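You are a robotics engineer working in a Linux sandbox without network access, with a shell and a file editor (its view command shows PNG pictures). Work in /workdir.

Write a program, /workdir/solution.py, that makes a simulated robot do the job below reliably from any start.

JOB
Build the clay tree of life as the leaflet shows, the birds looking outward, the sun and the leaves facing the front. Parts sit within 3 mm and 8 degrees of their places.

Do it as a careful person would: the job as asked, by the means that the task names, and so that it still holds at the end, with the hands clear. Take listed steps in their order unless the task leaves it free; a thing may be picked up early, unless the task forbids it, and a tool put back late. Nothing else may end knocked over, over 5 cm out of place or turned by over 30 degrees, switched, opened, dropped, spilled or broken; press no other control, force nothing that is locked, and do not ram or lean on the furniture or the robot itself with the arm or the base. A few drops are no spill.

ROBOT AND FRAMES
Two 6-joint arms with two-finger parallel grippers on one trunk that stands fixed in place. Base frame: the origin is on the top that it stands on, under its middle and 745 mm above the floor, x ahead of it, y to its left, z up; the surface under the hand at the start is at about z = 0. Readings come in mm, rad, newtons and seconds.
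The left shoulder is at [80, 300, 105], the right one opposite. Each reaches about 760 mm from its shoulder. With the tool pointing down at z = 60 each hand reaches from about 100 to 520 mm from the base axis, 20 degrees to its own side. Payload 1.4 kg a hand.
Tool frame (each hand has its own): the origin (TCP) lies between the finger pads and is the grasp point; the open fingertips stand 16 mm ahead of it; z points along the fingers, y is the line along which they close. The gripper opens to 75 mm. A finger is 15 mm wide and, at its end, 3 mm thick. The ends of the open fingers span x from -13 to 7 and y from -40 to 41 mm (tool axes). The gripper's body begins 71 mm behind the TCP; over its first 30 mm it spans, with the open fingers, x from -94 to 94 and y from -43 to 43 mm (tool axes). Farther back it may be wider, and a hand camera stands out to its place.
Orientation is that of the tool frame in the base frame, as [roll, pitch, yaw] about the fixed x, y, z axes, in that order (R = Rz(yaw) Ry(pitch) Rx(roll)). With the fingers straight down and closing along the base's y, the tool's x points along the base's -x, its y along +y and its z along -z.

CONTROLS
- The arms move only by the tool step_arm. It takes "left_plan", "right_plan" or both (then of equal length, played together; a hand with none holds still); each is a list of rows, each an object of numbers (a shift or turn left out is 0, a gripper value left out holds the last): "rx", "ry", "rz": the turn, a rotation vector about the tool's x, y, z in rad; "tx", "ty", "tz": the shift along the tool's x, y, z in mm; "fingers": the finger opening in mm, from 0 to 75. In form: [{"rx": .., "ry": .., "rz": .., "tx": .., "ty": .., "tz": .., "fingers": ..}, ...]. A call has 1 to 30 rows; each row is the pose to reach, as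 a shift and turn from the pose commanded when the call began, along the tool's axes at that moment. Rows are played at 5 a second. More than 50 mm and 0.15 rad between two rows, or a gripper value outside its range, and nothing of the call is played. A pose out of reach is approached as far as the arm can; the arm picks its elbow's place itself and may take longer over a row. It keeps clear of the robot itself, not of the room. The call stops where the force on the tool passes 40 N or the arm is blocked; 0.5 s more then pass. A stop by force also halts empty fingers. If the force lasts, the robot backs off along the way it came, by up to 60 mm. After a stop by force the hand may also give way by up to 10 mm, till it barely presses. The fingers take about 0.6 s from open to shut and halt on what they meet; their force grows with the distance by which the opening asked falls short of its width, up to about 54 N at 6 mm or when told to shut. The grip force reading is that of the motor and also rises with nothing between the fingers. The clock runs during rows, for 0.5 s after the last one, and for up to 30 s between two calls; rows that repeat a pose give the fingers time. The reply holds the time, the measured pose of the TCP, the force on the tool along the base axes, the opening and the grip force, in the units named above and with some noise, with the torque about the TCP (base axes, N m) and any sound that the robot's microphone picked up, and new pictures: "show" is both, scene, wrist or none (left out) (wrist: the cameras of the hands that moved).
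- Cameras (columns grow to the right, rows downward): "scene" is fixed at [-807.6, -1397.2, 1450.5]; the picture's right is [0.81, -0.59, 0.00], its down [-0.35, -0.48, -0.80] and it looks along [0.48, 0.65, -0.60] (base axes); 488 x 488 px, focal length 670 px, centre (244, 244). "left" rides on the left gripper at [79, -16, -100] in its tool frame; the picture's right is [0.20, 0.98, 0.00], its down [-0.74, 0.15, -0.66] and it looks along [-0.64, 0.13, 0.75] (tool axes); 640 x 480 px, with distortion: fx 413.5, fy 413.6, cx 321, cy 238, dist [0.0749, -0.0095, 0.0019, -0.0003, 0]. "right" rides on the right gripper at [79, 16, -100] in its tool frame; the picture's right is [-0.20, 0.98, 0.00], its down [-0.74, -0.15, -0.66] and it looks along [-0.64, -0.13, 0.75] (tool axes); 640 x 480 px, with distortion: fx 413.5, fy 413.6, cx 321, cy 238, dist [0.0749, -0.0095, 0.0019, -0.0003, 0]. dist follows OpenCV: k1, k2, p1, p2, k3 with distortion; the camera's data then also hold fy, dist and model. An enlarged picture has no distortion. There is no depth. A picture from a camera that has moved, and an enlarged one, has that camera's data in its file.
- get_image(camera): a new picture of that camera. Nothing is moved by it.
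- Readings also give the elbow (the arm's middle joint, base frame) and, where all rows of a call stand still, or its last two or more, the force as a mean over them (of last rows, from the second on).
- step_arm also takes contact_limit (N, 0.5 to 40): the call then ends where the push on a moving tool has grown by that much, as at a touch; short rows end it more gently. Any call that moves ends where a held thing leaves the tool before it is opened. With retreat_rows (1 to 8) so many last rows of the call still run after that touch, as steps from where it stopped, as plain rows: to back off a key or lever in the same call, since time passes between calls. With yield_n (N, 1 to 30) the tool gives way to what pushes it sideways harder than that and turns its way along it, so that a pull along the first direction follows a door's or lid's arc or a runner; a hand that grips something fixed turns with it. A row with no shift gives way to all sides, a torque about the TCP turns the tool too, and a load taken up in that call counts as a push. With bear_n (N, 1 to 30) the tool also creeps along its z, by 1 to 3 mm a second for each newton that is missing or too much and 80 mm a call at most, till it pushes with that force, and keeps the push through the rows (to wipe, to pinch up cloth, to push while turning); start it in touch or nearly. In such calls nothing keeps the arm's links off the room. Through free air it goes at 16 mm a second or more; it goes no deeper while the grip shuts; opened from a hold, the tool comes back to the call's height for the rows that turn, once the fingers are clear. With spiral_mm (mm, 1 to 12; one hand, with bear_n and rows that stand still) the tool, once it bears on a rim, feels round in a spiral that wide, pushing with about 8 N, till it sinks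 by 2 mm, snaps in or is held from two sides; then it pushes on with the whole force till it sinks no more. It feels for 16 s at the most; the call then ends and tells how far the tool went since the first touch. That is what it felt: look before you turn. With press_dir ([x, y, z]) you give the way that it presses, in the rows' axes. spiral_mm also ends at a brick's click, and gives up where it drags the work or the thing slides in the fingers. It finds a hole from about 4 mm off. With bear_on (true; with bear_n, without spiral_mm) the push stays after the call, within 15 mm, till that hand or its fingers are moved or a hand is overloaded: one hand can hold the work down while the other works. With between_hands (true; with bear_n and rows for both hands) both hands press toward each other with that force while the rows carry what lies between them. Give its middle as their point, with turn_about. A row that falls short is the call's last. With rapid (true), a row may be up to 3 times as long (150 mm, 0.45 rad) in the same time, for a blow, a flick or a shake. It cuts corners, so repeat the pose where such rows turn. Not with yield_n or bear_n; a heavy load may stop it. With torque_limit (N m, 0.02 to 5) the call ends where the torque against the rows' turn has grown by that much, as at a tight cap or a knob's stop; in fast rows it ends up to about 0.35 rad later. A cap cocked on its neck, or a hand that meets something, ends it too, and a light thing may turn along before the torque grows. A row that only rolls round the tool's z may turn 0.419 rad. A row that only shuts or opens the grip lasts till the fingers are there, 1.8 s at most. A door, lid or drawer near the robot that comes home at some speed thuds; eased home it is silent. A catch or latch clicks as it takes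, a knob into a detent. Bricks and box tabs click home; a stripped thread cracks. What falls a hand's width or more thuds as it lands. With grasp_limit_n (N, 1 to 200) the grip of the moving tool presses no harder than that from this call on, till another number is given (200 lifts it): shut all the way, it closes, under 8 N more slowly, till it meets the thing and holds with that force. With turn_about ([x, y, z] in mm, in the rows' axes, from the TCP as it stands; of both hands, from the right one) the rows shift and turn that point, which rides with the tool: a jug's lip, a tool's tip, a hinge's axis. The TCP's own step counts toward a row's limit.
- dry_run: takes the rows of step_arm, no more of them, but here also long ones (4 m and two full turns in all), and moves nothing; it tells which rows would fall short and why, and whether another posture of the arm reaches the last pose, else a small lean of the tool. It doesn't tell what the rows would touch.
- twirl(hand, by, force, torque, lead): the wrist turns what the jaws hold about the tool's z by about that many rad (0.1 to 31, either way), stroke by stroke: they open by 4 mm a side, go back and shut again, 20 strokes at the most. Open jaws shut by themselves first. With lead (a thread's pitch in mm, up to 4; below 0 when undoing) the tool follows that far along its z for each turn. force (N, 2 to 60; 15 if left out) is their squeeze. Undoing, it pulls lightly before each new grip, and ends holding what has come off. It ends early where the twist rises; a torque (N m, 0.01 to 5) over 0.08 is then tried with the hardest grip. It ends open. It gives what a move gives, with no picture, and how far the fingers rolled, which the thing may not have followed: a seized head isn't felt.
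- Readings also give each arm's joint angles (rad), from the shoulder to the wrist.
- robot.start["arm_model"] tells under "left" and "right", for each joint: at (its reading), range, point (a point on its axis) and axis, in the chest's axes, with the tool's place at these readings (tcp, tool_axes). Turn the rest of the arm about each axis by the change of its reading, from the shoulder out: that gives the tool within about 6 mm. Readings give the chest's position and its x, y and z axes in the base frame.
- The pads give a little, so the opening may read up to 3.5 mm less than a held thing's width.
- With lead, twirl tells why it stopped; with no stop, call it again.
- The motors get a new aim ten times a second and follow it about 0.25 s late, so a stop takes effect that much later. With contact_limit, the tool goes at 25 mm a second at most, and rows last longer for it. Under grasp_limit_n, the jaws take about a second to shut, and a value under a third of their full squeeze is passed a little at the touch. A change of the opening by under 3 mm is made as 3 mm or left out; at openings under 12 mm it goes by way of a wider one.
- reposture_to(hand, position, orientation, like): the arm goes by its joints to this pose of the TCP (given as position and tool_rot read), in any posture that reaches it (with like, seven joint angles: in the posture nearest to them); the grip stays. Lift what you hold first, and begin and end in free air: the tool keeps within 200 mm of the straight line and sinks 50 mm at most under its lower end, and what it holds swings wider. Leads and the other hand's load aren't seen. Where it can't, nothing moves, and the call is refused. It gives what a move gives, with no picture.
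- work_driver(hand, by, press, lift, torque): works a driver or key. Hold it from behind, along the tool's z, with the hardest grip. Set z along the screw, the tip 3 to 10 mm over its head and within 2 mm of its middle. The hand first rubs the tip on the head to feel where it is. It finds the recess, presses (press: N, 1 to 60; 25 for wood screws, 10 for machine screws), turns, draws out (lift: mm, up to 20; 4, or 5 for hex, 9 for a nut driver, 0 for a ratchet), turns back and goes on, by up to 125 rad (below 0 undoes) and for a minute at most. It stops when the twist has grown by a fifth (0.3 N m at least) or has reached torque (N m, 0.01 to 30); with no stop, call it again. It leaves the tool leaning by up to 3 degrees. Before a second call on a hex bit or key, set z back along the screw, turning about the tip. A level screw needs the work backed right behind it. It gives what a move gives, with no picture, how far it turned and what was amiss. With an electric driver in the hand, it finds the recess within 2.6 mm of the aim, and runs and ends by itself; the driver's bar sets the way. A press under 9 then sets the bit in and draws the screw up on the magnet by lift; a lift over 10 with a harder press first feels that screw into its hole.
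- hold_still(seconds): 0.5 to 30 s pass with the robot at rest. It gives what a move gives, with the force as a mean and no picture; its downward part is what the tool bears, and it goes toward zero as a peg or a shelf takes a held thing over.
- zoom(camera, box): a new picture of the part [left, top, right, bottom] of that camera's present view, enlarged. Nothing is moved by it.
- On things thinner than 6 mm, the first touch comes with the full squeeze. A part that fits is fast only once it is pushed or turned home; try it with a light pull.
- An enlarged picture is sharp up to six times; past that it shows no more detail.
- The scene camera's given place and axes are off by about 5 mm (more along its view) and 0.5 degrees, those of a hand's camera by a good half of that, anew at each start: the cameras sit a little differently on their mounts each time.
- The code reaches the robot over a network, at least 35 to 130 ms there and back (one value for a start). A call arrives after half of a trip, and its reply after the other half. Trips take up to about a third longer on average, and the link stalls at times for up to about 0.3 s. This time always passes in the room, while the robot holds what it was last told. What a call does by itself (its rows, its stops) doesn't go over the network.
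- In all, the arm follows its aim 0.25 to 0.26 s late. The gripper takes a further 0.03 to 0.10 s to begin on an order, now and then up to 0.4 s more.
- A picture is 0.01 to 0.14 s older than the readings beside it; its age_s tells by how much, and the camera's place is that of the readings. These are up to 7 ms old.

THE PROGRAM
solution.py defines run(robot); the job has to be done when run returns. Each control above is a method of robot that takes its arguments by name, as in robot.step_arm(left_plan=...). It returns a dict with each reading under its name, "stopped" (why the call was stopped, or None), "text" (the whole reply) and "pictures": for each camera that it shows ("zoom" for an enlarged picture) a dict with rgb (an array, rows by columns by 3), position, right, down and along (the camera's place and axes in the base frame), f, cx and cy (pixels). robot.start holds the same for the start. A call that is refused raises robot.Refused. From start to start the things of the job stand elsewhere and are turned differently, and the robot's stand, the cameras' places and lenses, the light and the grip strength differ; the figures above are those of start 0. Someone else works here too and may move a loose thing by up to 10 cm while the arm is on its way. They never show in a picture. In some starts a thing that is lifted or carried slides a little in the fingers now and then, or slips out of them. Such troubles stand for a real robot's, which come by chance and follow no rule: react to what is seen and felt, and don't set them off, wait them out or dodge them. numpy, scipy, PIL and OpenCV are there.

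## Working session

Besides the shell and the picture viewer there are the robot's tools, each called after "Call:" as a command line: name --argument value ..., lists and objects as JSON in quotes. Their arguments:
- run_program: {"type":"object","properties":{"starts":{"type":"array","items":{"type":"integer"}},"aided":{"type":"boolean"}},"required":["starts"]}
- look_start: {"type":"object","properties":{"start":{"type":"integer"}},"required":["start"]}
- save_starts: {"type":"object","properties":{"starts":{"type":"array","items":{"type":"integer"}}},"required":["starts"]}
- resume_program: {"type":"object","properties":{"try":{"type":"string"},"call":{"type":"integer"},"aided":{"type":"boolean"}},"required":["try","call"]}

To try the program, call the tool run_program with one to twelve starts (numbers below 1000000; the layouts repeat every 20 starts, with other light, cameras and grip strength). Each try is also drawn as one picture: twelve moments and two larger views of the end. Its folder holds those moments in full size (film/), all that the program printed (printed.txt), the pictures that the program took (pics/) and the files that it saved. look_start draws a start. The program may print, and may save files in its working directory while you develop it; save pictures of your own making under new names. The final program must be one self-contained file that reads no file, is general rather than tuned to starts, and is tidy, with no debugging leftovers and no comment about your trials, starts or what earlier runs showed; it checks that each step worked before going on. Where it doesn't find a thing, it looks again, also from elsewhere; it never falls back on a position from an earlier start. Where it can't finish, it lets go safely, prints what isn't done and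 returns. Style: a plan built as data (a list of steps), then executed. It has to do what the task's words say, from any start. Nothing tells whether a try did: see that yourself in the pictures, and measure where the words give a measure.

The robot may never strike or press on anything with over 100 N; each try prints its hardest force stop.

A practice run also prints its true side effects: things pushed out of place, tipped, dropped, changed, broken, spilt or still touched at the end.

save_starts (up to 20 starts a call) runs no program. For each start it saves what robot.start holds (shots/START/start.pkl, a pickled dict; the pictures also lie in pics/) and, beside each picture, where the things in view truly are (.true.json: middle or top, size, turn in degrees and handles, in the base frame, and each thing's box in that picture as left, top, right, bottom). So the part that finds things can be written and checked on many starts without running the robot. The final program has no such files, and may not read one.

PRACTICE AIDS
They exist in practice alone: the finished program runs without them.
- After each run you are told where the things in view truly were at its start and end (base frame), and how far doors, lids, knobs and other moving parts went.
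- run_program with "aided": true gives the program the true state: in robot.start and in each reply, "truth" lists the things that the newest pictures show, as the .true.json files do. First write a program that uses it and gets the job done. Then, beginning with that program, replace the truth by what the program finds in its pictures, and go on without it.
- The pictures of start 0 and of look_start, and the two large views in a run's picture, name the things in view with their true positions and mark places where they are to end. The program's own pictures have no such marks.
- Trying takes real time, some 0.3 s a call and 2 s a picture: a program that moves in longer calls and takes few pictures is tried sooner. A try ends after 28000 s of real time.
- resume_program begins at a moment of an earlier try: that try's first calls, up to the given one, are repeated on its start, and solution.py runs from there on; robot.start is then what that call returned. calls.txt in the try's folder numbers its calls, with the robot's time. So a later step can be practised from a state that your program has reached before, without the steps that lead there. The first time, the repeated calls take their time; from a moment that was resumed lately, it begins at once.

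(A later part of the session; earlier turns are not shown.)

```bash
cd /workdir; cat src/d_vision* src/d_zgrid*
```

```text
# --------------------------------------------------------------------------- seeing

PALETTE = np.array(list(COLOURS.values()), np.float32)
DARK, WHITE, WOOD = map(COLOUR_NAMES.index, ('dark', 'white', 'wood'))
UNKNOWN = -1
WHOLE = (np.zeros(3), np.inf)
SEEN, FOUND, CERTAIN = .25, .36, .55      # scores of a fit: where a thing is expected, anywhere, and beyond doubt


def camera_of(data):
    return Pose.from_axes(data['position'], [data['right'], data['down'], data['along']])


class Picture:
    """An undistorted picture with the place of the camera that took it."""

    def __init__(self, rgb, focal, centre, camera):
        some = rgb[::4, ::4].reshape(-1, 3).astype(float)
        greys = some[(np.ptp(some, axis=1) < .22 * some.max(1)) & (some.mean(1) > 85)]
        grey = np.median(greys, 0) if len(greys) > .03 * len(some) else np.full(3, 140.)
        self.rgb = (rgb * (grey.mean() / grey)).astype(np.float32)
        self.focal, self.centre, self.camera = np.array(focal, float), np.array(centre, float), camera
        self.size = np.array(rgb.shape[1::-1])
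        self.blurred, self.hands = {}, []     # hands: the (shape, pose in the camera's frame) that hide part of the view

    @classmethod
    def of(cls, data, camera):
        rgb, focal, centre = data['rgb'], (data['f'], data.get('fy', data['f'])), (data['cx'], data['cy'])
        if 'dist' in data:
            lens = np.array([[focal[0], 0, centre[0] - .5], [0, focal[1], centre[1] - .5], [0, 0, 1]])
            maps = cv2.initUndistortRectifyMap(lens, np.array(data['dist'], float), None, lens, rgb.shape[1::-1],
                                               cv2.CV_32FC1)
            rgb = cv2.remap(rgb, *maps, cv2.INTER_CUBIC, borderMode=cv2.BORDER_REPLICATE)
        return cls(rgb, focal, centre, camera)

    def taken_from(self, camera):
        twin = copy(self)
        twin.camera = camera
        return twin

    def pixels(self, local):
        """Where points of the camera's frame show."""
        return self.centre + self.focal * local[..., :2] / np.maximum(local[..., 2:], 1)

    def project(self, points):
        return self.pixels(self.camera.inverse()(points))

    def rays(self, uv):
        flat = (np.asarray(uv, float) - self.centre) / self.focal
        return np.concatenate([flat, np.ones_like(flat[..., :1])], -1)

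    def on_level(self, uv, height):
        ray = self.rays(uv) @ self.camera.R.T
        return self.camera.p + ray * (height - self.camera.p[2]) / np.minimum(ray[..., 2:], -1e-3)

    def holds(self, uv, margin=0):
        return ((uv > margin) & (uv < self.size - margin)).all(-1)

    @cached_property
    def uncovered(self):
        """A mask of the pixels that no hand covers."""
        mask = np.ones(self.size[::-1], np.uint8)
        for shape, place in self.hands:
            corners = place(shape.points)[shape.faces]
            for triangle in self.pixels(corners[corners[..., 2].min(1) > 5]):
                cv2.fillConvexPoly(mask, triangle.astype(np.int32), 0)
        return cv2.erode(mask, np.ones((7, 7), np.uint8), borderValue=0) > 0

    def shows(self, points):
        u, v = np.clip(self.project(points), 0, self.size - 1).astype(int).T
        return self.uncovered[v, u]

    def sample(self, uv, blur):
        if blur not in self.blurred:
            self.blurred[blur] = cv2.GaussianBlur(self.rgb, (0, 0), blur)
        return cv2.remap(self.blurred[blur], (uv - .5).astype(np.float32), None, cv2.INTER_LINEAR,
                         borderMode=cv2.BORDER_REPLICATE)


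def likeness(rgb, paint):
    """How well colours agree with paints (indices that broadcast), whatever the shading: 0 to 1."""
    def split(colour):
        level = colour.mean(-1)
        chroma = (colour - level[..., None]) / (level[..., None] + 8)
        return level, chroma, np.sqrt((chroma ** 2).sum(-1)) + 1e-6

    level, chroma, strength = split(rgb)
    _, wanted, wanted_strength = split(PALETTE[paint])
    hue = (chroma * wanted).sum(-1) / (strength * wanted_strength)
    coloured = np.exp((hue - 1) / .045) * np.clip(strength / wanted_strength * 2.5 - .5, 0, 1)
    white = np.clip(2 - strength / .2, 0, 1) * np.clip(level / 30 - 1.5, 0, 1)
    dark = np.clip(3 - level / 55, 0, 1)
    return np.where(paint == DARK, dark, np.where(paint == WHITE, white, coloured))


def cast(picture, things, uv):
    """Depth and face of the nearest of some (shape, pose) at each pixel."""
    depth, face = np.full(len(uv), np.inf), np.full(len(uv), UNKNOWN)
    for shape, pose in things:
        seen = picture.camera.inverse() * pose
        local = seen(shape.points)
        flat = picture.pixels(local)
        if (flat.min(0) > uv.max(0)).any() or (flat.max(0) < uv.min(0)).any():
            continue
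        front = np.flatnonzero(shape.facing(seen.inverse().p) & (local[shape.faces, 2].min(1) > 5))
        corners = flat[shape.faces[front]]
        low, high = corners.min(1), corners.max(1)
        near = ((high > uv.min(0)) & (low < uv.max(0))).all(1)
        front, corners, low, high = front[near], corners[near], low[near], high[near]
        i, k = np.nonzero((uv[:, :1] >= low[:, 0]) & (uv[:, :1] <= high[:, 0])
                          & (uv[:, 1:] >= low[:, 1]) & (uv[:, 1:] <= high[:, 1]))
        d = corners[k] - uv[i, None]
        w = d[:, [1, 2, 0], 0] * d[:, [2, 0, 1], 1] - d[:, [1, 2, 0], 1] * d[:, [2, 0, 1], 0]
        inside = (w <= 0).all(1) & (w.sum(1) < -1e-9)
        i, k, w = i[inside], front[k[inside]], w[inside]
        z = w.sum(1) / (w / local[shape.faces[k], 2]).sum(1)
        np.minimum.at(depth, i, z)
        nearest = z <= depth[i]
        face[i[nearest]] = k[nearest]
    return depth, face


class Outline:
    """Points on the edges of a shape that a picture should show, with the paint on both their sides.

    focus is a sphere (centre in the shape's frame, radius) beyond which edges are left out.
    """

    def __init__(self, picture, shape, pose, others=(), focus=WHOLE, count=500):
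        seen = picture.camera.inverse() * pose
        ends = shape.edges[shape.drawn_edges(seen.inverse().p)]
        local = seen(shape.points[ends])
        flat = picture.pixels(local)
        span = length(flat[:, 1] - flat[:, 0])
        span *= (local[..., 2].min(1) > 20) & (flat.max(1) > 0).all(1) & (flat.min(1) < picture.size).all(1)
        span *= length(np.clip(focus[0], shape.points[ends].min(1), shape.points[ends].max(1)) - focus[0]) < focus[1]
        total = np.cumsum(span)
        marks = np.arange(.5, total[-1], max(total[-1] / (2 * count), 1.5))
        k = np.searchsorted(total, marks)
        self.ends, self.share = ends[k], ((total[k] - marks) / span[k])[:, None]
        self.points = shape.points[self.ends[:, 0]] * (1 - self.share) + shape.points[self.ends[:, 1]] * self.share
        self.normal = unit(flat[k, 1] - flat[k, 0]) @ [[0, -1], [1, 0]]
        self.uv = picture.pixels(seen(self.points))
        self.paint = self.glare = np.zeros((len(k), 2), int)
        self.keep(picture.holds(self.uv, 5) & (length(self.points - focus[0]) < focus[1]))
        if not len(self.uv):
            return
        probes = self.uv + self.normal * np.array([-.02, .02, -2, 2])[:, None, None]
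        depth, face = (a.reshape(4, -1) for a in cast(picture, [(shape, pose)], probes.reshape(-1, 2)))
        z = seen(self.points)[:, 2]
        shown = depth[:2].max(0) > z - .25
        probes = self.uv + self.normal * np.array([-4, 4])[:, None, None]
        screens = [*others, *((hand, picture.camera * place) for hand, place in picture.hands)]
        shown &= cast(picture, screens, probes.reshape(-1, 2))[0].reshape(2, -1).min(0) > z - 3
        face = face[2:].T
        self.paint = np.where(face >= 0, shape.paint[face], UNKNOWN)
        grazing = (shape.normals[face] * unit(seen.inverse().p - self.points)[:, None]).sum(-1)
        self.glare = (face >= 0) * (shape.normals[face] @ pose.R[2] > .6) * np.clip(3.2 - 5 * grazing, 0, .7)
        self.keep(shown & (self.paint.max(1) >= 0))

    def keep(self, which):
        for name in ('ends', 'share', 'points', 'normal', 'uv', 'paint', 'glare'):
            setattr(self, name, getattr(self, name)[which])

    @property
    def weight(self):
        """Creases within one paint show only where the light favours them."""
        return np.where(self.paint[:, 0] == self.paint[:, 1], .3, 1)

    def agreement(self, before, after):
        """How well the colours on the two sides of candidate edges suit each point."""
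        paint = self.paint[:, None]
        like = [likeness(rgb, paint.max(2) * (paint[..., k] < 0) + paint[..., k] * (paint[..., k] >= 0))
                for k, rgb in enumerate((before, after))]
        like = [np.maximum(a, self.glare[:, None, k] * np.clip(rgb.mean(-1) / 30 - 3, 0, 1))     # tops mirror the light
                for k, (a, rgb) in enumerate(zip(like, (before, after)))]
        plain = np.isin(paint.max(2), (WHITE, DARK))
        like = [np.where(paint[..., k] >= 0, .05 + .95 * a, 1 - np.where(plain, 0, .7) * a) for k, a in enumerate(like)]
        return like[0] * like[1]


def contrast(a, b):
    return np.sqrt(((a - b) ** 2).sum(-1)) / (a.mean(-1) + b.mean(-1) + 60)


def best_shift(picture, outline, reach):
    """The shift in the picture, within reach pixels, that lays an outline best on what is there."""
    step = max(reach / 14, 1.0)
    u, v = np.meshgrid(*[np.arange(-reach, reach + .1, step)] * 2)
    shifts = np.c_[u.ravel(), v.ravel()]
    outline.keep(slice(None, None, len(outline.uv) // 160 + 1))
    gap = outline.normal[:, None] * (1 + step)
    before, after = (picture.sample(outline.uv[:, None] + shifts + side * gap, round(step * .5, 1)) for side in (-1, 1))
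    score = outline.weight @ (np.tanh(contrast(before, after) / .12) * outline.agreement(before, after))
    return shifts[np.argmax(score * (1 - .1 * (shifts ** 2).sum(1) / reach ** 2))]


def find_edges(picture, outline, reach):
    """For each point of an outline: how far along its normal the edge is, and how surely."""
    steps = np.arange(-int(reach) - 4, int(reach) + 5)
    line = outline.uv[:, None] + outline.normal[:, None] * steps[:, None]
    along = (outline.normal @ [[0, 1], [-1, 0]])[:, None]
    rgb = sum(picture.sample(line + k * along, .7) for k in (-1, 0, 1)) / 3
    slope = np.sqrt(((rgb[:, 2:] - rgb[:, :-2]) ** 2).sum(-1))[:, 1:-1]
    left, middle, right = slope[:, :-2], slope[:, 1:-1], slope[:, 2:]
    before, after = rgb[:, :-6], rgb[:, 6:]
    strength = np.tanh(contrast(rgb[:, 1:-5], rgb[:, 5:-1]) / .09) * outline.agreement(before, after)
    strength *= (middle >= left) & (middle > right) & picture.holds(line[:, 3:-3], 3)
    offset = steps[3:-3] + .5 * (left - right) / np.minimum(left - 2 * middle + right, -1e-6)
    best = (np.arange(len(rgb)), np.argmax(strength * np.exp(-.5 * (steps[3:-3] / reach) ** 2), 1))
    return np.clip(offset[best], -reach - 1, reach + 1), strength[best] * outline.weight


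def edge_slopes(picture, outline, pose, pivot):
    """How the points of an outline move along their normals as the thing shifts, and turns about a point of it."""
    local = picture.camera.inverse()(pose(outline.points))
    n = outline.normal * picture.focal / local[:, 2:]
    push = np.c_[n, -(n * local[:, :2]).sum(1) / local[:, 2]] @ picture.camera.R.T
    return np.c_[push, np.cross((outline.points - pivot) @ pose.R.T, push)]


class Fit:
    """The pose in which a shape agrees best with some pictures.

    spread holds the doubt about the guess: mm along, then degrees about, the world's axes.
    score tells what share of the outline was found where it belongs, and count how many of its points were in view.
    sharpness tells how firmly the pixels hold the pose against nudges about the middle of focus.
    """

    def __init__(self, pictures, shape, guess, spread, others=(), search=4.0, focus=WHOLE):
        self.pose, self.score, self.count, self.scores = guess, 0.0, 0, np.zeros(len(pictures))
        prior, pivot = np.diag(in_radians(spread) ** -2), focus[0]

        def outlines():
            return [Outline(picture, shape, self.pose, others, focus) for picture in pictures]

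        if search:
            self.shift_into_place(pictures, outlines(), search, prior[:3, :3])
        for reach in (9, 6, 4, 3, 2):
            used = [(k, p, o) for k, (p, o) in enumerate(zip(pictures, outlines())) if len(o.uv) > 8]
            if not used:
                return
            offset, sure = np.concatenate([find_edges(p, o, reach) for _, p, o in used], axis=1)
            slopes = np.concatenate([edge_slopes(p, o, self.pose, pivot) for _, p, o in used])
            share = np.concatenate([np.full(len(o.uv), min(1, 60 / len(o.uv))) for *_, o in used])
            drift, step = self.pose.step_from(guess, pivot), np.zeros(6)
            for scale in reach * np.array([.6, .4, .3, .25, .25]):
                weighted = slopes.T * sure * share / (scale + (offset - slopes @ step) ** 2 / scale) ** 2
                step = np.linalg.solve(weighted @ slopes + prior, weighted @ offset - prior @ drift)
            self.pose = self.pose.nudged(step, self.pose(pivot))
        found = np.minimum(sure * 2, 1) * np.exp(-.5 * ((offset - slopes @ step) / 1.2) ** 2)
        possible = np.minimum(np.concatenate([o.weight for *_, o in used]) * 2, 1)
        source = np.concatenate([np.full(len(o.uv), k) for k, _, o in used])
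        self.scores = np.bincount(source, found, len(pictures)) / (np.bincount(source, possible, len(pictures)) + 3)
        self.score, self.count = found.sum() / (possible.sum() + 3), len(sure)
        self.sharpness, self.middle = weighted @ slopes, self.pose(np.vstack([o.points for *_, o in used]).mean(0))

    def shift_into_place(self, pictures, outlines, search, prior):
        information, pull = prior.copy(), np.zeros(3)
        for picture, outline in zip(pictures, outlines):
            if len(outline.uv) > 8:
                middle = picture.camera.inverse()(self.pose(outline.points.mean(0)))
                scale = picture.focal[0] / middle[2]
                slopes = np.c_[np.eye(2), -middle[:2] / middle[2]] @ picture.camera.R.T
                information += 4 * slopes.T @ slopes
                pull += 4 * slopes.T @ best_shift(picture, outline, search * scale) / scale
        self.pose = self.pose.shifted(np.linalg.solve(information, pull))


def best_fit(pictures, shape, tries, spread, others=(), focus=WHOLE):
    """The best fit from some (guess, search), the likeliest first, tried until one is certain."""
    fits = []
    for guess, search in tries:
        fits.append(Fit(pictures, shape, guess, spread, others, search, focus))
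        if fits[-1].score > CERTAIN:
            break
    return fits[np.argmax([fit.score * (1 - .03 * k) for k, fit in enumerate(fits)])]


# --------------------------------------------------------------------------- the mat's grid as a ruler

GRID = 20.0
# A camera's pose as the grid shows it, the way from there to the middle of the grid in view, and the pose's covariance.
GridView = namedtuple('GridView', 'camera reach doubt')


def grid_lines(picture):
    """Points on thin dark lines over plain grey, with the direction of the line at each."""
    soft = cv2.GaussianBlur(picture.rgb, (0, 0), 1.2)
    level = cv2.GaussianBlur(np.log(picture.rgb.mean(2) + 5), (0, 0), 1.5)
    gx, gy = (cv2.Sobel(level, cv2.CV_32F, *order) / 8 for order in ((1, 0), (0, 1)))
    xx, yy, xy = (cv2.Sobel(level, cv2.CV_32F, *order) / 4 for order in ((2, 0), (0, 2), (1, 1)))
    plain = (np.ptp(soft, axis=2) < .24 * soft.max(2)) & (soft.mean(2) > 65) & (np.hypot(gx, gy) < .035)
    plain = cv2.erode(plain.astype(np.uint8), np.ones((9, 9), np.uint8), borderValue=0) > 0
    bend = np.maximum((xx + yy) / 2 + np.hypot((xx - yy) / 2, xy), 1e-6)
    angle = .5 * np.arctan2(*(cv2.GaussianBlur(a * bend, (0, 0), 3) for a in (2 * xy, xx - yy)))
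    normal = np.dstack([np.cos(angle), np.sin(angle)])
    step = -normal * ((gx * normal[..., 0] + gy * normal[..., 1]) / bend)[..., None]
    v, u = np.nonzero(plain & (bend > .003) & (np.abs(xx + yy - bend) < .35 * bend) & (np.abs(step).max(2) < .5))
    return np.c_[u, v] + step[v, u] + .5, normal[v, u] @ [[0, 1], [-1, 0]]


def camera_over_grid(picture, tolerance):
    """The GridView of a picture, its x and y only to within a square; None if too little grid shows.

    tolerance is the angle (rad) by which the pose that the picture came with may be wrong.
    """
    uv, along = grid_lines(picture)
    rays = picture.rays(uv)
    low = (unit(rays) @ picture.camera.R.T)[:, 2] < -.3
    if low.sum() < 500:
        return None
    rays, planes = rays[low], unit(np.cross(rays, picture.rays(uv + along))[low])
    each, R = np.arange(len(rays)), picture.camera.R
    normals = planes @ R.T
    R = turn(-Z * np.angle(np.exp(4j * np.arctan2(normals[:, 1], normals[:, 0])).sum()) / 4) @ R
    for scale in np.geomspace(tolerance, .015, 15):
        normals = planes @ R.T
        runs = np.abs(normals[:, :2]).argmin(1)
        error, slopes = normals[each, runs], np.cross(normals, np.eye(3)[runs])
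        weighted = slopes.T * np.exp(-.5 * (error / scale) ** 2)
        R = turn(-np.linalg.solve(weighted @ slopes + 1e-3 * np.eye(3), weighted @ error)) @ R
    straight = (np.abs(error) < .04) & ((rays @ R.T)[:, 2] < -.2)
    rays, across, each = rays[straight], 1 - runs[straight], np.arange(straight.sum())

    def reach():
        directions = rays @ R.T
        return directions / -directions[:, 2:]

    heights = picture.camera.p[2] * np.exp(np.arange(-1.5, 1.5, .002 / tolerance) * tolerance)
    waves = np.exp(2j * np.pi / GRID * np.outer(heights, reach()[each, across])) @ np.eye(2)[across]
    best = np.abs(waves).sum(1).argmax()
    place = np.r_[-np.angle(waves[best]) * GRID / (2 * np.pi), heights[best]]
    for scale in np.geomspace(2, .3, 15):
        arms = reach() * place[2]
        error = wrap((place + arms)[each, across], GRID)
        slopes = np.c_[np.eye(2)[across], arms[each, across] / place[2]]
        slopes = np.c_[slopes, np.cross(arms, slopes)]
        weight = np.exp(-.5 * (error / scale) ** 2)
        doubt = np.linalg.inv((slopes.T * weight) @ slopes + 1e-6 * np.eye(6))
        step = -doubt @ (slopes.T * weight) @ error
        place, R = place + step[:3], turn(step[3:]) @ R
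    if weight.sum() < 500 or weight.mean() < .45 or (weight @ np.eye(2)[across]).min() < 100:
        return None
    return GridView(Pose(place, R), weight @ arms / weight.sum(), 9 * doubt)
```

```bash
cd /workdir; cat src/e_arm*
```

```text
# --------------------------------------------------------------------------- the arms

JOINTS = [0, 1, 3, 4, 5, 6]                                   # the third reading is of a fixed joint
FRICTION = np.array([6.5, 3.5, 17.5, 13, 11.5, 12]) * 1e-3    # rad by which each joint trails its command,
LOAD_FRICTION = np.array([0, 2.1, 0, 0, 0, 0]) * 1e-3         # and more for each N m that it bears
BACKLASH = np.array([1.5, .5, .2, .3, .8, .4]) * 1e-3         # rad by which each link trails its motor
SAG = np.array([0, 1.2, 1, 10, 10, 0]) * 1e-3                 # rad by which each link gives to 1 N m
DROOP = np.array([0, 3, 4.5, 11, 12, 0]) * 1e-10              # rad for each mm^3 of clay held and mm of its lever
LINK_DOUBT = np.diag([.6, .6, .5, .002, .002, .002]) ** 2     # what no reading tells of a camera's pose, mm and rad
MASSES = np.array([1.4, 1.0, .45, .4, .8])
JOINT_MARGIN = .06
OPEN = 75.0
SHORTFALLS = 'out of reach', "would meet the robot's body"


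class Setback(Exception):
    """A step went wrong in a way that a new attempt may mend."""


def hand_turn(yaw, pitch, roll=0):
    """The tool pointing down, then leaning by pitch with its fingertips toward yaw, and sideways by roll."""
    return about(Z, yaw) @ about(-Y, pitch) @ about(X, roll + 0 * yaw) @ np.diag([-1., 1, -1])


# A finger's sections: the place along the tool's z, where it begins and ends along x, and its thickness.
FINGER = np.array([(-60, -94, 7, 23), (-47, -94, 7, 20), (-33, -50, 7, 14.9), (-15, -29.2, 7, 7.2), (1, -18.2, 7, 4),
                   (15.5, -5.3, 5.4, 2.9)])


@lru_cache(None)
def hand_shape(gap, side):
    """The gripper as a camera sees it."""
    def finger(sign):
        rings = [[(x, sign * (gap / 2 + y), z) for x, y in [(front, 0), (front, thick), (back, thick), (back, 0)][::sign]]
                 for z, back, front, thick in FINGER]
        return skin([[np.mean(rings[0], 0)] * 4] + rings + [[np.mean(rings[-1], 0)] * 4], 'dark')

    rails, faces, paint = block('dark', [(0, 0, 0, -84), (52, 45, 0, -84), (52, 45, 0, -58), (0, 0, 0, -58)])
    return Shape(finger(1), finger(-1), (rails - 43 * X, faces, paint),
                 lathe('dark', 8, [(0, -240), (34, -240), (34, -84), (0, -84)], -44 * X),
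                 knob('dark', (88, -18 * side, -110), 19))


@lru_cache(None)
def hand_spheres(gap, side):
    """Spheres (x, y, z, radius) that fill the gripper and its camera."""
    spheres = []
    for z in (14.5, 10.5, 6, 1, -5, -12, -20, -29, -39, -51):
        back, front, thick = (np.interp(z, FINGER[:, 0], column) for column in FINGER.T[1:])
        row = np.linspace(back + thick / 2, front - thick / 2, int((front - back) / max(thick, 5)) + 2)
        spheres += [(x, sign * (gap + thick) / 2, z, thick / 2) for x in row for sign in (1, -1)]
    spheres += [(x, y, -71, 13) for x in (-84, -64, -44, -24, -4) for y in (-34, -17, 0, 17, 34)]
    spheres += [(-44, 0, z, 30) for z in (-100, -125, -150)] + [(-80, 0, -95, 18), (86, -17 * side, -108, 20)]
    spheres += [(x, -side * (x + 44) / 7.6, -114, 7) for x in (-5, 10, 25, 40, 55)]
    return np.array(spheres)


class Chain:
    """An arm's kinematics as the robot tells them, for many postures at once."""

    def __init__(self, model, chest):
        self.rest = np.array(model['at'])[JOINTS]
        self.low, self.high = np.array(model['range'])[JOINTS].T
        self.pivots = chest(np.array(model['point'])[JOINTS])
        self.axes = unit(np.array(model['axis'])[JOINTS]) @ chest.R.T
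        self.tool = chest * Pose.from_axes(model['tcp'], model['tool_axes'])
        self.cross = np.cross(np.eye(3), self.axes[:, None])

    def forward(self, q):
        """The tool's pose, and a point on each joint's axis with that axis."""
        change = (np.asarray(q) - self.rest)[..., None, None]
        turns = np.eye(3) + np.sin(change) * self.cross + (1 - np.cos(change)) * (self.cross @ self.cross)
        link, pivots, axes = Pose(np.zeros(np.shape(q)[:-1] + (3,))), [], []
        for j, (pivot, axis) in enumerate(zip(self.pivots, self.axes)):
            link = link * Pose(pivot - turns[..., j, :, :] @ pivot, turns[..., j, :, :])
            pivots.append(link.p + link.R @ pivot)
            axes.append(link.R @ axis)
        return link * self.tool, np.stack(pivots, -2), np.stack(axes, -2)

    def load(self, q):
        """The torque of the arm's own weight at each joint, N m."""
        tool, pivots, axes = self.forward(q)
        centres = np.concatenate([(pivots[..., 1:4, :] + pivots[..., 2:5, :]) / 2, pivots[..., 4:5, :],
                                  tool([-30, 0, -110])[..., None, :]], -2)
        borne = np.triu(np.ones((6, 5)), -1) * MASSES
        moment = borne @ centres - borne.sum(1)[:, None] * pivots
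        return 9.81e-3 * (np.cross(moment, -Z) * axes).sum(-1)

    def solve(self, goal, near=None, margin=0.0):
        """Joint angles for tool poses, and by how much each is missed (mm, or 1/200 rad)."""
        if near is None:
            towards = goal.p - 130 * goal.up - self.pivots[0]
            swing = np.arctan2(towards[..., 1], towards[..., 0])
            twist = np.arctan2(-goal.R[..., 0, 1], goal.R[..., 1, 1])
            near = self.rest + np.multiply.outer(swing, np.eye(6)[0] * self.axes[0, 2]) + np.multiply.outer(
                wrap(twist - swing, 2 * np.pi), np.eye(6)[5] * self.axes[5, 2])
        q = np.clip(near + 0 * goal.p[..., :1], self.low + margin, self.high - margin)
        for damping in (900, 400, 100, 25, 25, 9, 9, 4, 4, 1, 1, 1, 1, 1):
            tool, pivots, axes = self.forward(q)
            error = np.concatenate([goal.p - tool.p, 200 * turn_vector(goal.R @ tool.R.swapaxes(-1, -2))], -1)
            if length(error).max() < .002:
                break
            slopes = np.concatenate([np.cross(axes, tool.p[..., None, :] - pivots), 200 * axes], -1)
            normal = slopes @ slopes.swapaxes(-1, -2) + damping * np.eye(6)
            step = np.linalg.solve(normal, slopes @ error[..., None])[..., 0]
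            step /= np.maximum(np.abs(step).max(-1, keepdims=True) / .5, 1)
            q = np.clip(q + step, self.low + margin, self.high - margin)
        return q, length(error)


class Calibration:
    """Where links and hand camera truly are, in the frame of the mat's grid, for given motor angles."""

    SPREAD = np.r_[[.03] * 6, [.4] * 3, [.006] * 3, [.001, .0005, .001, .003, .003, .001], [15] * 3, .02, .02, .5]

    def __init__(self, chain, mount):
        self.chain, self.told_mount, self.seen_mount, self.samples = chain, mount, mount, []
        self.use(np.zeros(len(self.SPREAD)))

    def use(self, values):
        self.values = values
        self.offsets, shift, twist, sag, place, lean = np.split(values * self.SPREAD, [6, 9, 12, 18, 21])
        self.sag = SAG + sag
        self.mount = Pose(shift, turn(twist)) * self.seen_mount
        self.base = Pose(place).turned(turn(lean), self.chain.tool.p)

    def links(self, motors, play):
        return motors + self.offsets + self.sag * self.chain.load(motors) - BACKLASH * play

    def motors(self, links, play):
        return links - self.offsets - self.sag * self.chain.load(links - self.offsets) + BACKLASH * play

    def camera(self, motors, play):
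        return self.base * self.chain.forward(self.links(motors, play))[0] * self.mount

    def errors(self, samples=None):
        """How each view of the grid differs from what the arm tells, less whole squares: at the camera, at the mat."""
        motors, play, views = zip(*samples or self.samples)
        camera = self.camera(np.array(motors), np.array(play))
        shift = [view.camera.p for view in views] - camera.p
        twist = turn_vector([view.camera.R for view in views] @ camera.R.swapaxes(-1, -2))
        below = (shift + np.cross(twist, [view.reach for view in views]))[:, :2]
        return np.c_[shift[:, :2] + wrap(below, GRID) - below, shift[:, 2], twist], wrap(below, GRID)

    def camera_by_grid(self, motors, play, view):
        """A camera's pose as the arm tells it, bettered by its view of the grid where that agrees."""
        camera = self.camera(motors, play)
        if view:
            (step,), (below,) = self.errors([(motors, play, view)])
            if length(below) < 4:
                return camera.nudged(LINK_DOUBT @ np.linalg.solve(LINK_DOUBT + view.doubt, step), camera.p)
        return camera

    def fit(self, untied=0):
        """Fit the arm to the views of the grid, leaving out the x and y of the untied ones."""
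        doubts = [view.doubt for *_, view in self.samples] + LINK_DOUBT
        whiten = np.linalg.inv(np.linalg.cholesky(doubts + np.multiply.outer(untied, np.diag([1e6, 1e6, 0, 0, 0, 0]))))

        def misfit(values):
            self.use(values)
            return np.r_[rotated(whiten, self.errors()[0]).ravel(), values]

        self.use(least_squares(misfit, self.values, loss='soft_l1', max_nfev=12).x)

    def slide(self, by):
        self.use(self.values + np.r_[np.zeros(18), by, np.zeros(4)] / self.SPREAD)

    def find_mount(self, pictures, side):
        """Where the camera sits on the hand, from where the open fingertips show in its pictures."""
        pictures = [Picture(p.rgb, p.focal, p.centre, self.told_mount) for p in pictures]
        fingers = Fit(pictures, hand_shape(OPEN, side), Pose(), (3, 3, 3, .2, .2, .2), search=9, focus=(np.zeros(3), 50))
        self.seen_mount = fingers.pose.inverse() * self.told_mount

    def first_fit(self):
        """The grid tells places only to within a square: fit heights and turns first, then tie in view after view."""
        untied = np.ones(len(self.samples))
        self.fit(untied)
        self.slide(self.errors()[1][np.argmin([np.trace(view.doubt) for *_, view in self.samples])])
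        while untied.any():
            untied[np.where(untied, length(self.errors()[1]), np.inf).argmin()] = 0
            self.fit(untied)


class Arm:
    """One arm with its gripper and camera. Postures are true link angles, poses are in the mat's frame."""

    def __init__(self, robot, side):
        self.robot, self.side, self.sign, start = robot, side, 1 if side == 'left' else -1, robot.start
        self.chain = Chain(start['arm_model'][side], Pose.from_axes(start['chest position'], start['chest axes']))
        self.motors, self.play, self.bias = self.chain.rest, np.zeros(6), np.zeros(6)
        self.read(start)
        self.command = self.told
        self.lens = start['pictures'][side]
        self.calibration = Calibration(self.chain, self.told.inverse() * camera_of(self.lens))
        self.held = self.carrier = None

    def read(self, reply):
        self.reply, self.gap, self.squeeze = reply, reply[f'{self.side}_finger_gap'], reply[f'{self.side}_grip_force']
        self.told = Pose(reply[f'{self.side}_position'],
                         Rotation.from_euler('xyz', reply[f'{self.side}_tool_rot']).as_matrix())
        self.motors = self.chain.solve(self.told, np.array(reply[f'{self.side}_joint angles'])[JOINTS])[0]

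    @property
    def posture(self):
        return self.calibration.links(self.motors, self.play)

    @property
    def pose(self):
        return self.tool_at(self.posture)

    def emptied(self):
        twin = copy(self)
        twin.held = None
        return twin

    def tool_at(self, posture):
        return self.calibration.base * self.chain.forward(posture)[0]

    @property
    def camera(self):
        return self.pose * self.calibration.mount

    def nudge(self, step):
        """Correct where the hand is by what its camera shows close by."""
        self.calibration.base = self.calibration.base.nudged(step, self.pose.p)

    def forget_nudges(self):
        self.calibration.use(self.calibration.values)

    def solve(self, goal, near=None, margin=JOINT_MARGIN):
        return self.chain.solve(self.calibration.base.inverse() * goal, near, margin)

    def between(self, a, b, spacing=22):
        """Postures from a to b, by default a brisk row apart."""
        path = self.tool_at(np.linspace(a, b, 5))
        count = max(length(np.diff(path.p, axis=0)).sum() / spacing, 275 * np.abs(b - a).max() / spacing, 1)
        return np.linspace(a, b, int(np.ceil(count)) + 1)[1:]

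    def anchor(self):
        """Command a pose outright, so that later rows count from a pose that is known."""
        self.command = self.told
        self.read(self.robot.reposture_to(
            hand=self.side, position=self.command.p.tolist(), like=list(self.reply[f'{self.side}_joint angles']),
            orientation=Rotation.from_matrix(self.command.R).as_euler('xyz').tolist()))

    def send(self, poses, fingers=None, **options):
        """One call of rows to poses in the robot's own frame."""
        steps = self.command.inverse() * poses
        rows = [dict(zip(('tx', 'ty', 'tz', 'rx', 'ry', 'rz'), row))
                for row in np.c_[steps.p, turn_vector(steps.R)].tolist()]
        if fingers is not None:
            rows = [dict(row, fingers=float(fingers)) for row in rows]
        self.read(self.robot.step_arm(**{f'{self.side}_plan': rows}, **options))
        self.command = poses[-1]
        trouble = self.reply['stopped'] or next((words for words in SHORTFALLS if words in self.reply['text']), None)
        if trouble:
            self.anchor()
            raise Setback(f'the {self.side} arm stopped: {trouble}')

    def run_through(self, commands, fingers=None):
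        """Command motor angles row by row, with more rows where a step would be too long."""
        commands = np.vstack([self.chain.solve(self.command, self.motors)[0], commands])
        commands = np.clip(commands, self.chain.low + .003, self.chain.high - .003)
        poses = self.chain.forward(commands)[0]
        parts = np.ceil(np.maximum(length(np.diff(poses.p, axis=0)) / 46, poses[:-1].angle_to(poses[1:]) / 8) + 1e-9)
        rows = np.vstack([np.linspace(a, b, int(n) + 1)[1:] for a, b, n in zip(commands, commands[1:], parts)])
        for chunk in np.array_split(rows, -(-len(rows) // 30)):
            self.send(self.chain.forward(chunk)[0], fingers)

    def friction(self):
        return FRICTION + LOAD_FRICTION * np.abs(self.chain.load(self.motors))

    def trim(self, postures):
        """What to add to the motors' aims: what was learnt of their errors, and a lead against the load in the hand."""
        if not self.held:
            return self.bias
        tool, pivots, axes = self.chain.forward(postures)
        levers = (np.cross(tool.p[..., None, :] - pivots, -Z) * axes).sum(-1)
        return self.bias - DROOP * self.held.shape.volume * levers

    def plays_along(self, postures):
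        """Which side of its backlash each joint is on at each of some postures, passed one after the other."""
        plays, last = [self.play], self.posture
        for posture in postures:
            moved = np.abs(posture - last) > 6e-4
            plays.append(np.where(moved, np.sign(posture - last), plays[-1]))
            last = np.where(moved, posture, last)
        return np.array(plays[1:])

    def sweep(self, postures, fingers=None):
        """A brisk move through postures, the commands leading by what friction will hold back."""
        plays = self.plays_along(postures)
        aims = self.calibration.motors(postures, plays) + self.trim(postures)
        lead = plays * self.friction()
        self.run_through(np.vstack([aims + lead, aims[-1] + lead[-1], aims[-1] + lead[-1], aims[-1]]), fingers)
        self.play = plays[-1]

    def inch(self, goal, pace=2.5, learn=True):
        """A slow straight move in small surges, which keep the joints from sticking; returns how far it is off."""
        start = self.pose
        count = int(np.ceil(max(length(goal.p - start.p), 2 * start.angle_to(goal)) / (4 * pace) + 1e-9))
        postures, miss = self.solve(start.towards(goal, np.arange(1, count + 1) / count), self.posture, 0)
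        if miss.max() > 2:
            raise Setback(f'the {self.side} arm cannot reach that far')
        plays = self.plays_along(postures)
        aims = self.calibration.motors(postures, plays)
        surge = np.where(plays == 0, 1, plays) * self.friction()
        line = aims + self.trim(postures)
        beats = [(aim, push * 1.25) for aim, push in zip(line, surge)] + [(line[-1], surge[-1] * k) for k in (1.25, 1.1)]
        self.run_through([aim + sign * push for aim, push in beats for sign in (1, 1, -1, -1)] + [line[-1]])
        self.play = plays[-1]
        if learn:
            self.bias = np.clip(self.bias + .45 * (aims[-1] - self.motors), -.04, .04)
        return self.pose.p - goal.p

    def settle(self, goal, within, tries=3):
        """Go straight to a pose in free air, and try again while it is missed by more than within (mm, or x, y, z)."""
        for _ in range(tries):
            if length(self.inch(goal) / within) < 1:
                return

    def set_fingers(self, opening, **options):
        self.send(Pose([self.command.p] * 3, [self.command.R] * 3), opening, **options)

    def release(self, opening):
        """Let what is held rest where it is, and open the fingers."""
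        self.held = None
        self.run_through([self.motors + self.bias] * 3, opening)

    def placed(self, data):
        """A picture of this hand's camera, at the camera's true place."""
        told = camera_of(data) * self.calibration.told_mount.inverse()
        self.motors = self.chain.solve(told, self.motors)[0]
        picture = Picture.of(data, self.calibration.camera(self.motors, self.play))
        picture.hands = [(hand_shape(round(self.gap), self.sign), self.calibration.mount.inverse())]
        return picture

    def look(self):
        return self.placed(self.robot.get_image(camera=self.side)['pictures'][self.side])

    def look_at(self, points, most=4.0):
        """An enlarged picture of the part of the view that holds some points."""
        lens, size = self.lens, np.array(self.lens['rgb'].shape[1::-1])
        local = self.camera.inverse()(points)
        uv = [lens['cx'], lens['cy']] + lens['f'] * local[:, :2] / np.maximum(local[:, 2:], 1)
        span = size * np.clip((np.ptp(uv, axis=0) / size).max(), 1 / most, .98)
        corner = np.clip((uv.min(0) + uv.max(0) - span) / 2, 0, size - span)
        box = np.r_[corner, corner + span].astype(int).tolist()
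        return self.placed(self.robot.zoom(camera=self.side, box=box)['pictures']['zoom'])
```

```bash
cd /workdir; cat src/f_room* src/g_plan*
```

```text
# --------------------------------------------------------------------------- what is where, and ways round it

CLUTTER = 115.0     # mm to which things beside the work may reach
UPWARD = np.array([0, -2.4, -.6, 0, 0, 0]) * 1e-3     # rad for each joint that raise a hand by about 1 mm
MAST = 65.0         # mm round the robot's middle, and behind it, that its mast takes up


def arm_spheres(arm, postures, gap):
    """Centres (postures x spheres x 3) and radii of spheres that fill an arm; its base and upper arm come first."""
    tool, pivots, _ = arm.chain.forward(postures)
    weights = np.vstack([np.linspace(np.eye(6)[a], np.eye(6)[a + 1], n, endpoint=False)
                         for a, n in ((0, 2), (1, 6), (2, 6), (3, 2), (4, 1))])
    hand = hand_spheres(round(gap), arm.sign)
    if arm.held:
        hand = np.r_[hand, np.insert(arm.held.place(thinned(arm.held.shape.cloud, 9)), 3, 1, axis=1)]
    centres = np.concatenate([weights @ pivots, tool(hand[:, :3])], 1)
    return arm.calibration.base(centres), np.r_[[55] * 2, [42] * 6, [38] * 6, [42] * 3, hand[:, 3]]


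class Thing:
    """A part, a rack or the trunk. Its place counts from its carrier: another thing, a hand, or else the mat."""

    def __init__(self, kind, place):
        self.kind, self.place, self.carrier, self.seat = kind, place, None, None

    @property
    def shape(self):
        return SHAPES[self.kind]

    @property
    def pose(self):
        return self.carrier.pose * self.place if self.carrier else self.place

    def put(self, pose, carrier=None):
        self.carrier, self.place = carrier, carrier.pose.inverse() * pose if carrier else pose

    def nudge(self, step):
        self.put(self.pose.nudged(step, self.pose.p), self.carrier)

    @property
    def cloud(self):
        return self.pose(self.shape.cloud)

    def box(self, margin):
        """The corners of a box round it."""
        return self.pose(list(product(*zip(self.shape.points.min(0) - margin, self.shape.points.max(0) + margin))))


def with_carriers(body):
    return [body] + with_carriers(body.carrier) if body else []


class Room:
    """The things on the mat and round it, and the arms among them."""

    def __init__(self, arms):
        self.arms, self.things, self.racks, self.mat = arms, [], [], Thing('mat', Pose())
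        self.floor = 175.0                            # the hands stay this high while the things' places are unknown
        self.area = np.array([[0, -500], [420, 500]])  # round it the leaflet leans and other things may stand
        self.chance = np.random.default_rng(0)

    def other(self, arm):
        return self.arms[arm is self.arms[0]]

    def obstacles(self, *without):
        standing = [t.cloud for t in self.things + self.racks if t not in without and t.carrier not in self.arms]
        return cKDTree(np.vstack(standing + [-1e3 * Z]), balanced_tree=False)

    def screens(self, *without):
        """Everything that may hide something from a camera, as (shape, pose)."""
        hands = [(hand_shape(round(arm.gap), arm.sign), arm.pose) for arm in self.arms if arm not in without]
        return hands + [(t.shape, t.pose) for t in self.things + self.racks if t not in without]

    def clearance(self, arm, postures, obstacles, gap, company=True, sink=0):
        """How near an arm and what it holds come to anything at each posture.

        Without company the other arm doesn't count, and the mat counts as lower by sink.
        """
        postures = np.atleast_2d(postures)
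        centres, radii = arm_spheres(arm, postures, gap)
        own = length(centres[:, 17:, None] - centres[:, None, :6]) - radii[17:, None] - radii[:6]
        free = own.min((1, 2)) - 15
        if company:
            other = self.other(arm)
            theirs, their_radii = arm_spheres(other, other.posture[None], other.gap)
            apart = (cdist(centres.reshape(-1, 3), theirs[0]) - their_radii).min(1).reshape(len(postures), -1)
            free = np.minimum(free, (apart - radii).min(1) - 25)
        centres, radii = centres[:, 5:], radii[5:]
        near = obstacles.query(centres, distance_upper_bound=110)[0]
        x, y, z = np.moveaxis(centres, -1, 0)
        behind = .4 * z - .92 * (x - self.area[1, 0])
        beside = np.maximum(np.minimum(y - self.area[0, 1], self.area[1, 1] - y), z - CLUTTER)
        near[:, 3:] = np.min([near, z - self.floor + sink, behind, beside, np.hypot(x.clip(0), y) - MAST], 0)[:, 3:]
        return np.minimum(free, (near - radii).min(1))

    def way(self, arm, goal, gap, company=True):
        """Postures that lead to a goal well clear of everything, or None."""
        ends, obstacles = np.array([arm.posture, goal]), self.obstacles()
        tightest, places = self.clearance(arm, ends, obstacles, gap, company) - 2, arm.tool_at(ends).p

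        def free(a, b):
            """Near an end there may be as little room as there, and from there on it must grow."""
            postures = arm.between(a, b, 12)
            need = (tightest + np.where(tightest < 0, max(growth, .6), growth) * cdist(arm.tool_at(postures).p, places)).min(1)
            return all((self.clearance(arm, postures[k::2], obstacles, gap, company) > np.minimum(need[k::2], wide)).all()
                       for k in range(min(len(postures), 2)))

        if tightest[1] < -2:
            return None
        for wide, growth, tries in ((25, .4, 60), (22, .15, 120), (15, .05, 200)):
            route = self.connect(arm, ends, free, tries)
            if route:
                return np.vstack([arm.between(a, b) for a, b in zip(route, route[1:])])

    def connect(self, arm, ends, free, tries):
        """Grow routes from both ends, mostly upward, till two of them can be joined: the corners of that route."""
        routes = [[ends[0]]], [[ends[1]]]
        if free(*ends):
            return list(ends)
        for k in range(tries):
            own, others = routes[k % 2], routes[1 - k % 2]
            route = own[self.chance.integers(len(own)) if k % 6 > 3 else 0]
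            lift, stray = ((30, 70, 130, 200)[k // 2], 0) if k < 8 else self.chance.uniform(0, [120, .3])
            corner = route[-1] + lift * UPWARD + stray * self.chance.normal(0, 1, 6)
            corner += stray * self.chance.uniform(0, 2, 6) * (others[0][0] - corner)
            corner = np.clip(corner, arm.chain.low + JOINT_MARGIN, arm.chain.high - JOINT_MARGIN)
            if free(route[-1], corner):
                own.append(route + [corner])
                for other in sorted(others, key=lambda other: np.abs(other[-1] - corner).max())[:4]:
                    if free(corner, other[-1]):
                        return (own[-1] + other[::-1])[::1 - 2 * (k % 2)]

    def try_travel(self, arm, goal, fingers=OPEN, check=None):
        """Take an arm to a posture, if need be after getting the other one out of its way. False if no way is free.

        check is called before the last stretch.
        """
        if fingers and fingers < arm.gap - 3:
            arm.set_fingers(fingers)
        gap = max(arm.gap, fingers or 0)
        way = self.way(arm, goal, gap)
        if way is None and self.way(arm, goal, gap, company=False) is not None:
            self.park(self.other(arm))
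            way = self.way(arm, goal, gap)
        if way is None:
            return False
        last = np.argmax(length(arm.tool_at(way).p - arm.tool_at(goal).p) < 140)
        if check and last > 2:
            arm.sweep(way[:last], fingers)
            way = way[last:]
            check()
        arm.sweep(way, fingers)
        return True

    def travel(self, arm, goal, fingers=None, check=None):
        if not self.try_travel(arm, goal, fingers, check):
            raise Setback(f'the {arm.side} arm finds no free way')

    def park(self, arm):
        """Fold an arm up high on its own side."""
        obstacles = self.obstacles()
        for swing, lean in product((.25, .6, 0, -.3), (-.35, -.6)):
            goal = np.array([swing * arm.sign * arm.chain.axes[0, 2], lean, 1.55, 1.25, np.pi / 2, 0])
            way = self.way(arm, goal, arm.gap) if self.clearance(arm, goal, obstacles, OPEN)[0] > 25 else None
            if way is not None:
                return arm.sweep(way)
        raise Setback(f'the {arm.side} arm cannot be put out of the way')

    def tour(self, arm, spots, need, count):
        """Take a camera to high places, each chosen to show the spots that most need it; need is used up."""
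        postures = self.chance.uniform([-.6, -.7, .8, 1.0, 1.0, -1.9], [1.2, .7, 2.0, 1.46, 2.14, 1.9], (2500, 6))
        postures[:, 0] *= -arm.sign * arm.chain.axes[0, 2]
        postures = postures[arm.tool_at(postures).p[:, 2] > 190]
        postures = postures[self.clearance(arm, postures, self.obstacles(), OPEN) > 22]
        cameras = arm.tool_at(postures) * arm.calibration.mount
        local = cameras.inverse()(spots)
        column, row = (local[..., k] / np.maximum(local[..., 2], 1) for k in (0, 1))
        free = (row > -.52) & (np.abs(column) < np.interp(row, (-.24, -.05, .3, .31), (.7, .2, .2, -1)))
        worth = free * np.minimum((330 / length(local)) ** 2 * cameras.p[:, 2:] / length(local), .7)
        for _ in range(count):
            k = np.argmax(worth @ need * (1 - .06 * np.abs(postures - arm.posture).max(1)))
            if self.try_travel(arm, postures[k]):
                need *= 1 - worth[k]
                yield arm.look()
            worth[k] = 0

    def view(self, arm, target, distances, cost, avoid):
        """Take a hand's camera to where it sees a point best; cost rates the lines of sight. False if none will do.

        avoid lists postures of the other arm that must stay free; the first must not block the view.
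        """
        yaw, pitch, roll, row, distance = combinations(range(-180, 180, 15), range(-10, 60, 10), (-25, 0, 25),
                                                       (-.45, -.2, .05), distances)
        turns, mount = hand_turn(yaw, pitch, roll), arm.calibration.mount
        sight = rotated(turns @ mount.R, unit(np.outer(row, Y) + Z)) * distance[:, None]
        postures, miss = arm.solve(Pose(target - sight - turns @ mount.p, turns))
        rating = cost(sight) + np.abs(roll) / 100 + .3 * np.abs(postures - arm.posture).max(1)
        obstacles, other = self.obstacles(), self.other(arm)
        theirs, their_radii = arm_spheres(other.emptied(), np.array(avoid), other.gap)

        def fits(k):
            line = target - np.outer(np.arange(35, distance[k] - 40, 5), unit(sight[k]))
            centres, radii = arm_spheres(arm, postures[k][None], OPEN)
            return (obstacles.query(line)[0].min() > 7 and (cdist(line, theirs[0]) - their_radii).min() > 7
                    and self.clearance(arm, postures[k], obstacles, OPEN, company=False)[0] > 20
                    and all((cdist(centres[0], some) - their_radii - radii[:, None]).min() > 55 for some in theirs))

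        places = filter(fits, [k for k in np.argsort(rating) if miss[k] < 1][:800])
        return any(self.try_travel(arm, postures[k]) for k in islice(places, 6))


# --------------------------------------------------------------------------- the job as data

# A grip: the height on the part at which the fingers close, how far toward their tips that lies, the part's width
# there, and the ways that the fingers may point round the part's axis (0 closes along its y) and roll.
Grip = namedtuple('Grip', 'height depth width yaws rolls', defaults=[range(-180, 180, 15), (0,)])
# A kind of part: its main colour, the turns about its axis that leave it as it was, its peg's length, its grips.
Kind = namedtuple('Kind', 'colour spins peg grips')
ROUND, ONE_WAY = range(-180, 180, 15), (0,)
BOUGHS = 'long bough', 'short bough'
TWO_FACED = 'sun', 'leaf', *BOUGHS      # of their two like faces, the one that is nearer the front stays the front
ACROSS_LIMBS = (-120, -105, -90, -75, -60, -50, 50, 60, 75, 90, 105, 120)
KINDS = {
    'trunk': Kind('clay', ONE_WAY, 0, []),
    'long bough': Kind('teal', ONE_WAY, 0, [Grip(15, 9, 37, ACROSS_LIMBS)]),
    'short bough': Kind('teal', ONE_WAY, 0, [Grip(15, 9, 37, ACROSS_LIMBS)]),
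    'bead': Kind('purple', ROUND, 0, [Grip(20, 2, 40)]),
    'sun': Kind('gold', ONE_WAY, 0, [Grip(47, 3, 14, (-90, 90))]),
    'bird': Kind('blue', ONE_WAY, 14, [Grip(17, 7, 21, (-90, 90), (0, -6, 6, -12, 12))]),
    'pink flower': Kind('pink', ROUND, 14, [Grip(21, 3, 33)]),
    'yellow flower': Kind('yellow', ROUND, 14, [Grip(21, 3, 33)]),
    'holder': Kind('orange', ROUND, 14, [Grip(21.5, 10, 24.5)]),
    'pear': Kind('lime', ROUND, 14, [Grip(15, 6, 24)]),
    'apple': Kind('red', ROUND, 14, [Grip(15.5, 5, 25.5)]),
    'leaf': Kind('green', ONE_WAY, 14, [Grip(25, 8, 8, (-90, 90)), Grip(18.5, 6, 22, (0, 180))]),
    'candle': Kind('white', ROUND, 0, [Grip(48, 0, 14)]),
}

# A step of the leaflet: which part goes onto which, where its origin ends in that one's frame (x to the back, y to
# the left), the height of the hole's mouth or the post's top in that frame, and the part's turn (a bird's beak
# points along -y).
Step = namedtuple('Step', 'name kind onto at mouth yaw', defaults=[0])
PLAN = [
    Step('pear', 'pear', 'trunk', (-34, 40, 20), 22),
    Step('apple', 'apple', 'trunk', (-34, -40, 20), 22),
    Step('long bough', 'long bough', 'trunk', (0, 0, 60), 162),
    Step('left leaf', 'leaf', 'long bough', (0, 55, 22), 22),
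    Step('right leaf', 'leaf', 'long bough', (0, -55, 22), 22),
    Step('left pink flower', 'pink flower', 'long bough', (0, 100, 32), 32),
    Step('right pink flower', 'pink flower', 'long bough', (0, -100, 32), 32),
    Step('left holder', 'holder', 'long bough', (0, 148, 50), 52),
    Step('right holder', 'holder', 'long bough', (0, -148, 50), 52),
    Step('bead', 'bead', 'trunk', (0, 0, 82), 162),
    Step('short bough', 'short bough', 'trunk', (0, 0, 122), 162),
    Step('sun', 'sun', 'trunk', (0, 0, 144), 162),
    Step('left yellow flower', 'yellow flower', 'short bough', (0, 50, 28), 28),
    Step('right yellow flower', 'yellow flower', 'short bough', (0, -50, 28), 28),
    Step('left bird', 'bird', 'short bough', (0, 94, 46), 46, 180),
    Step('right bird', 'bird', 'short bough', (0, -94, 46), 46),
    Step('left candle', 'candle', 'left holder', (0, 0, 9), 22),
    Step('right candle', 'candle', 'right holder', (0, 0, 9), 22),
]
```

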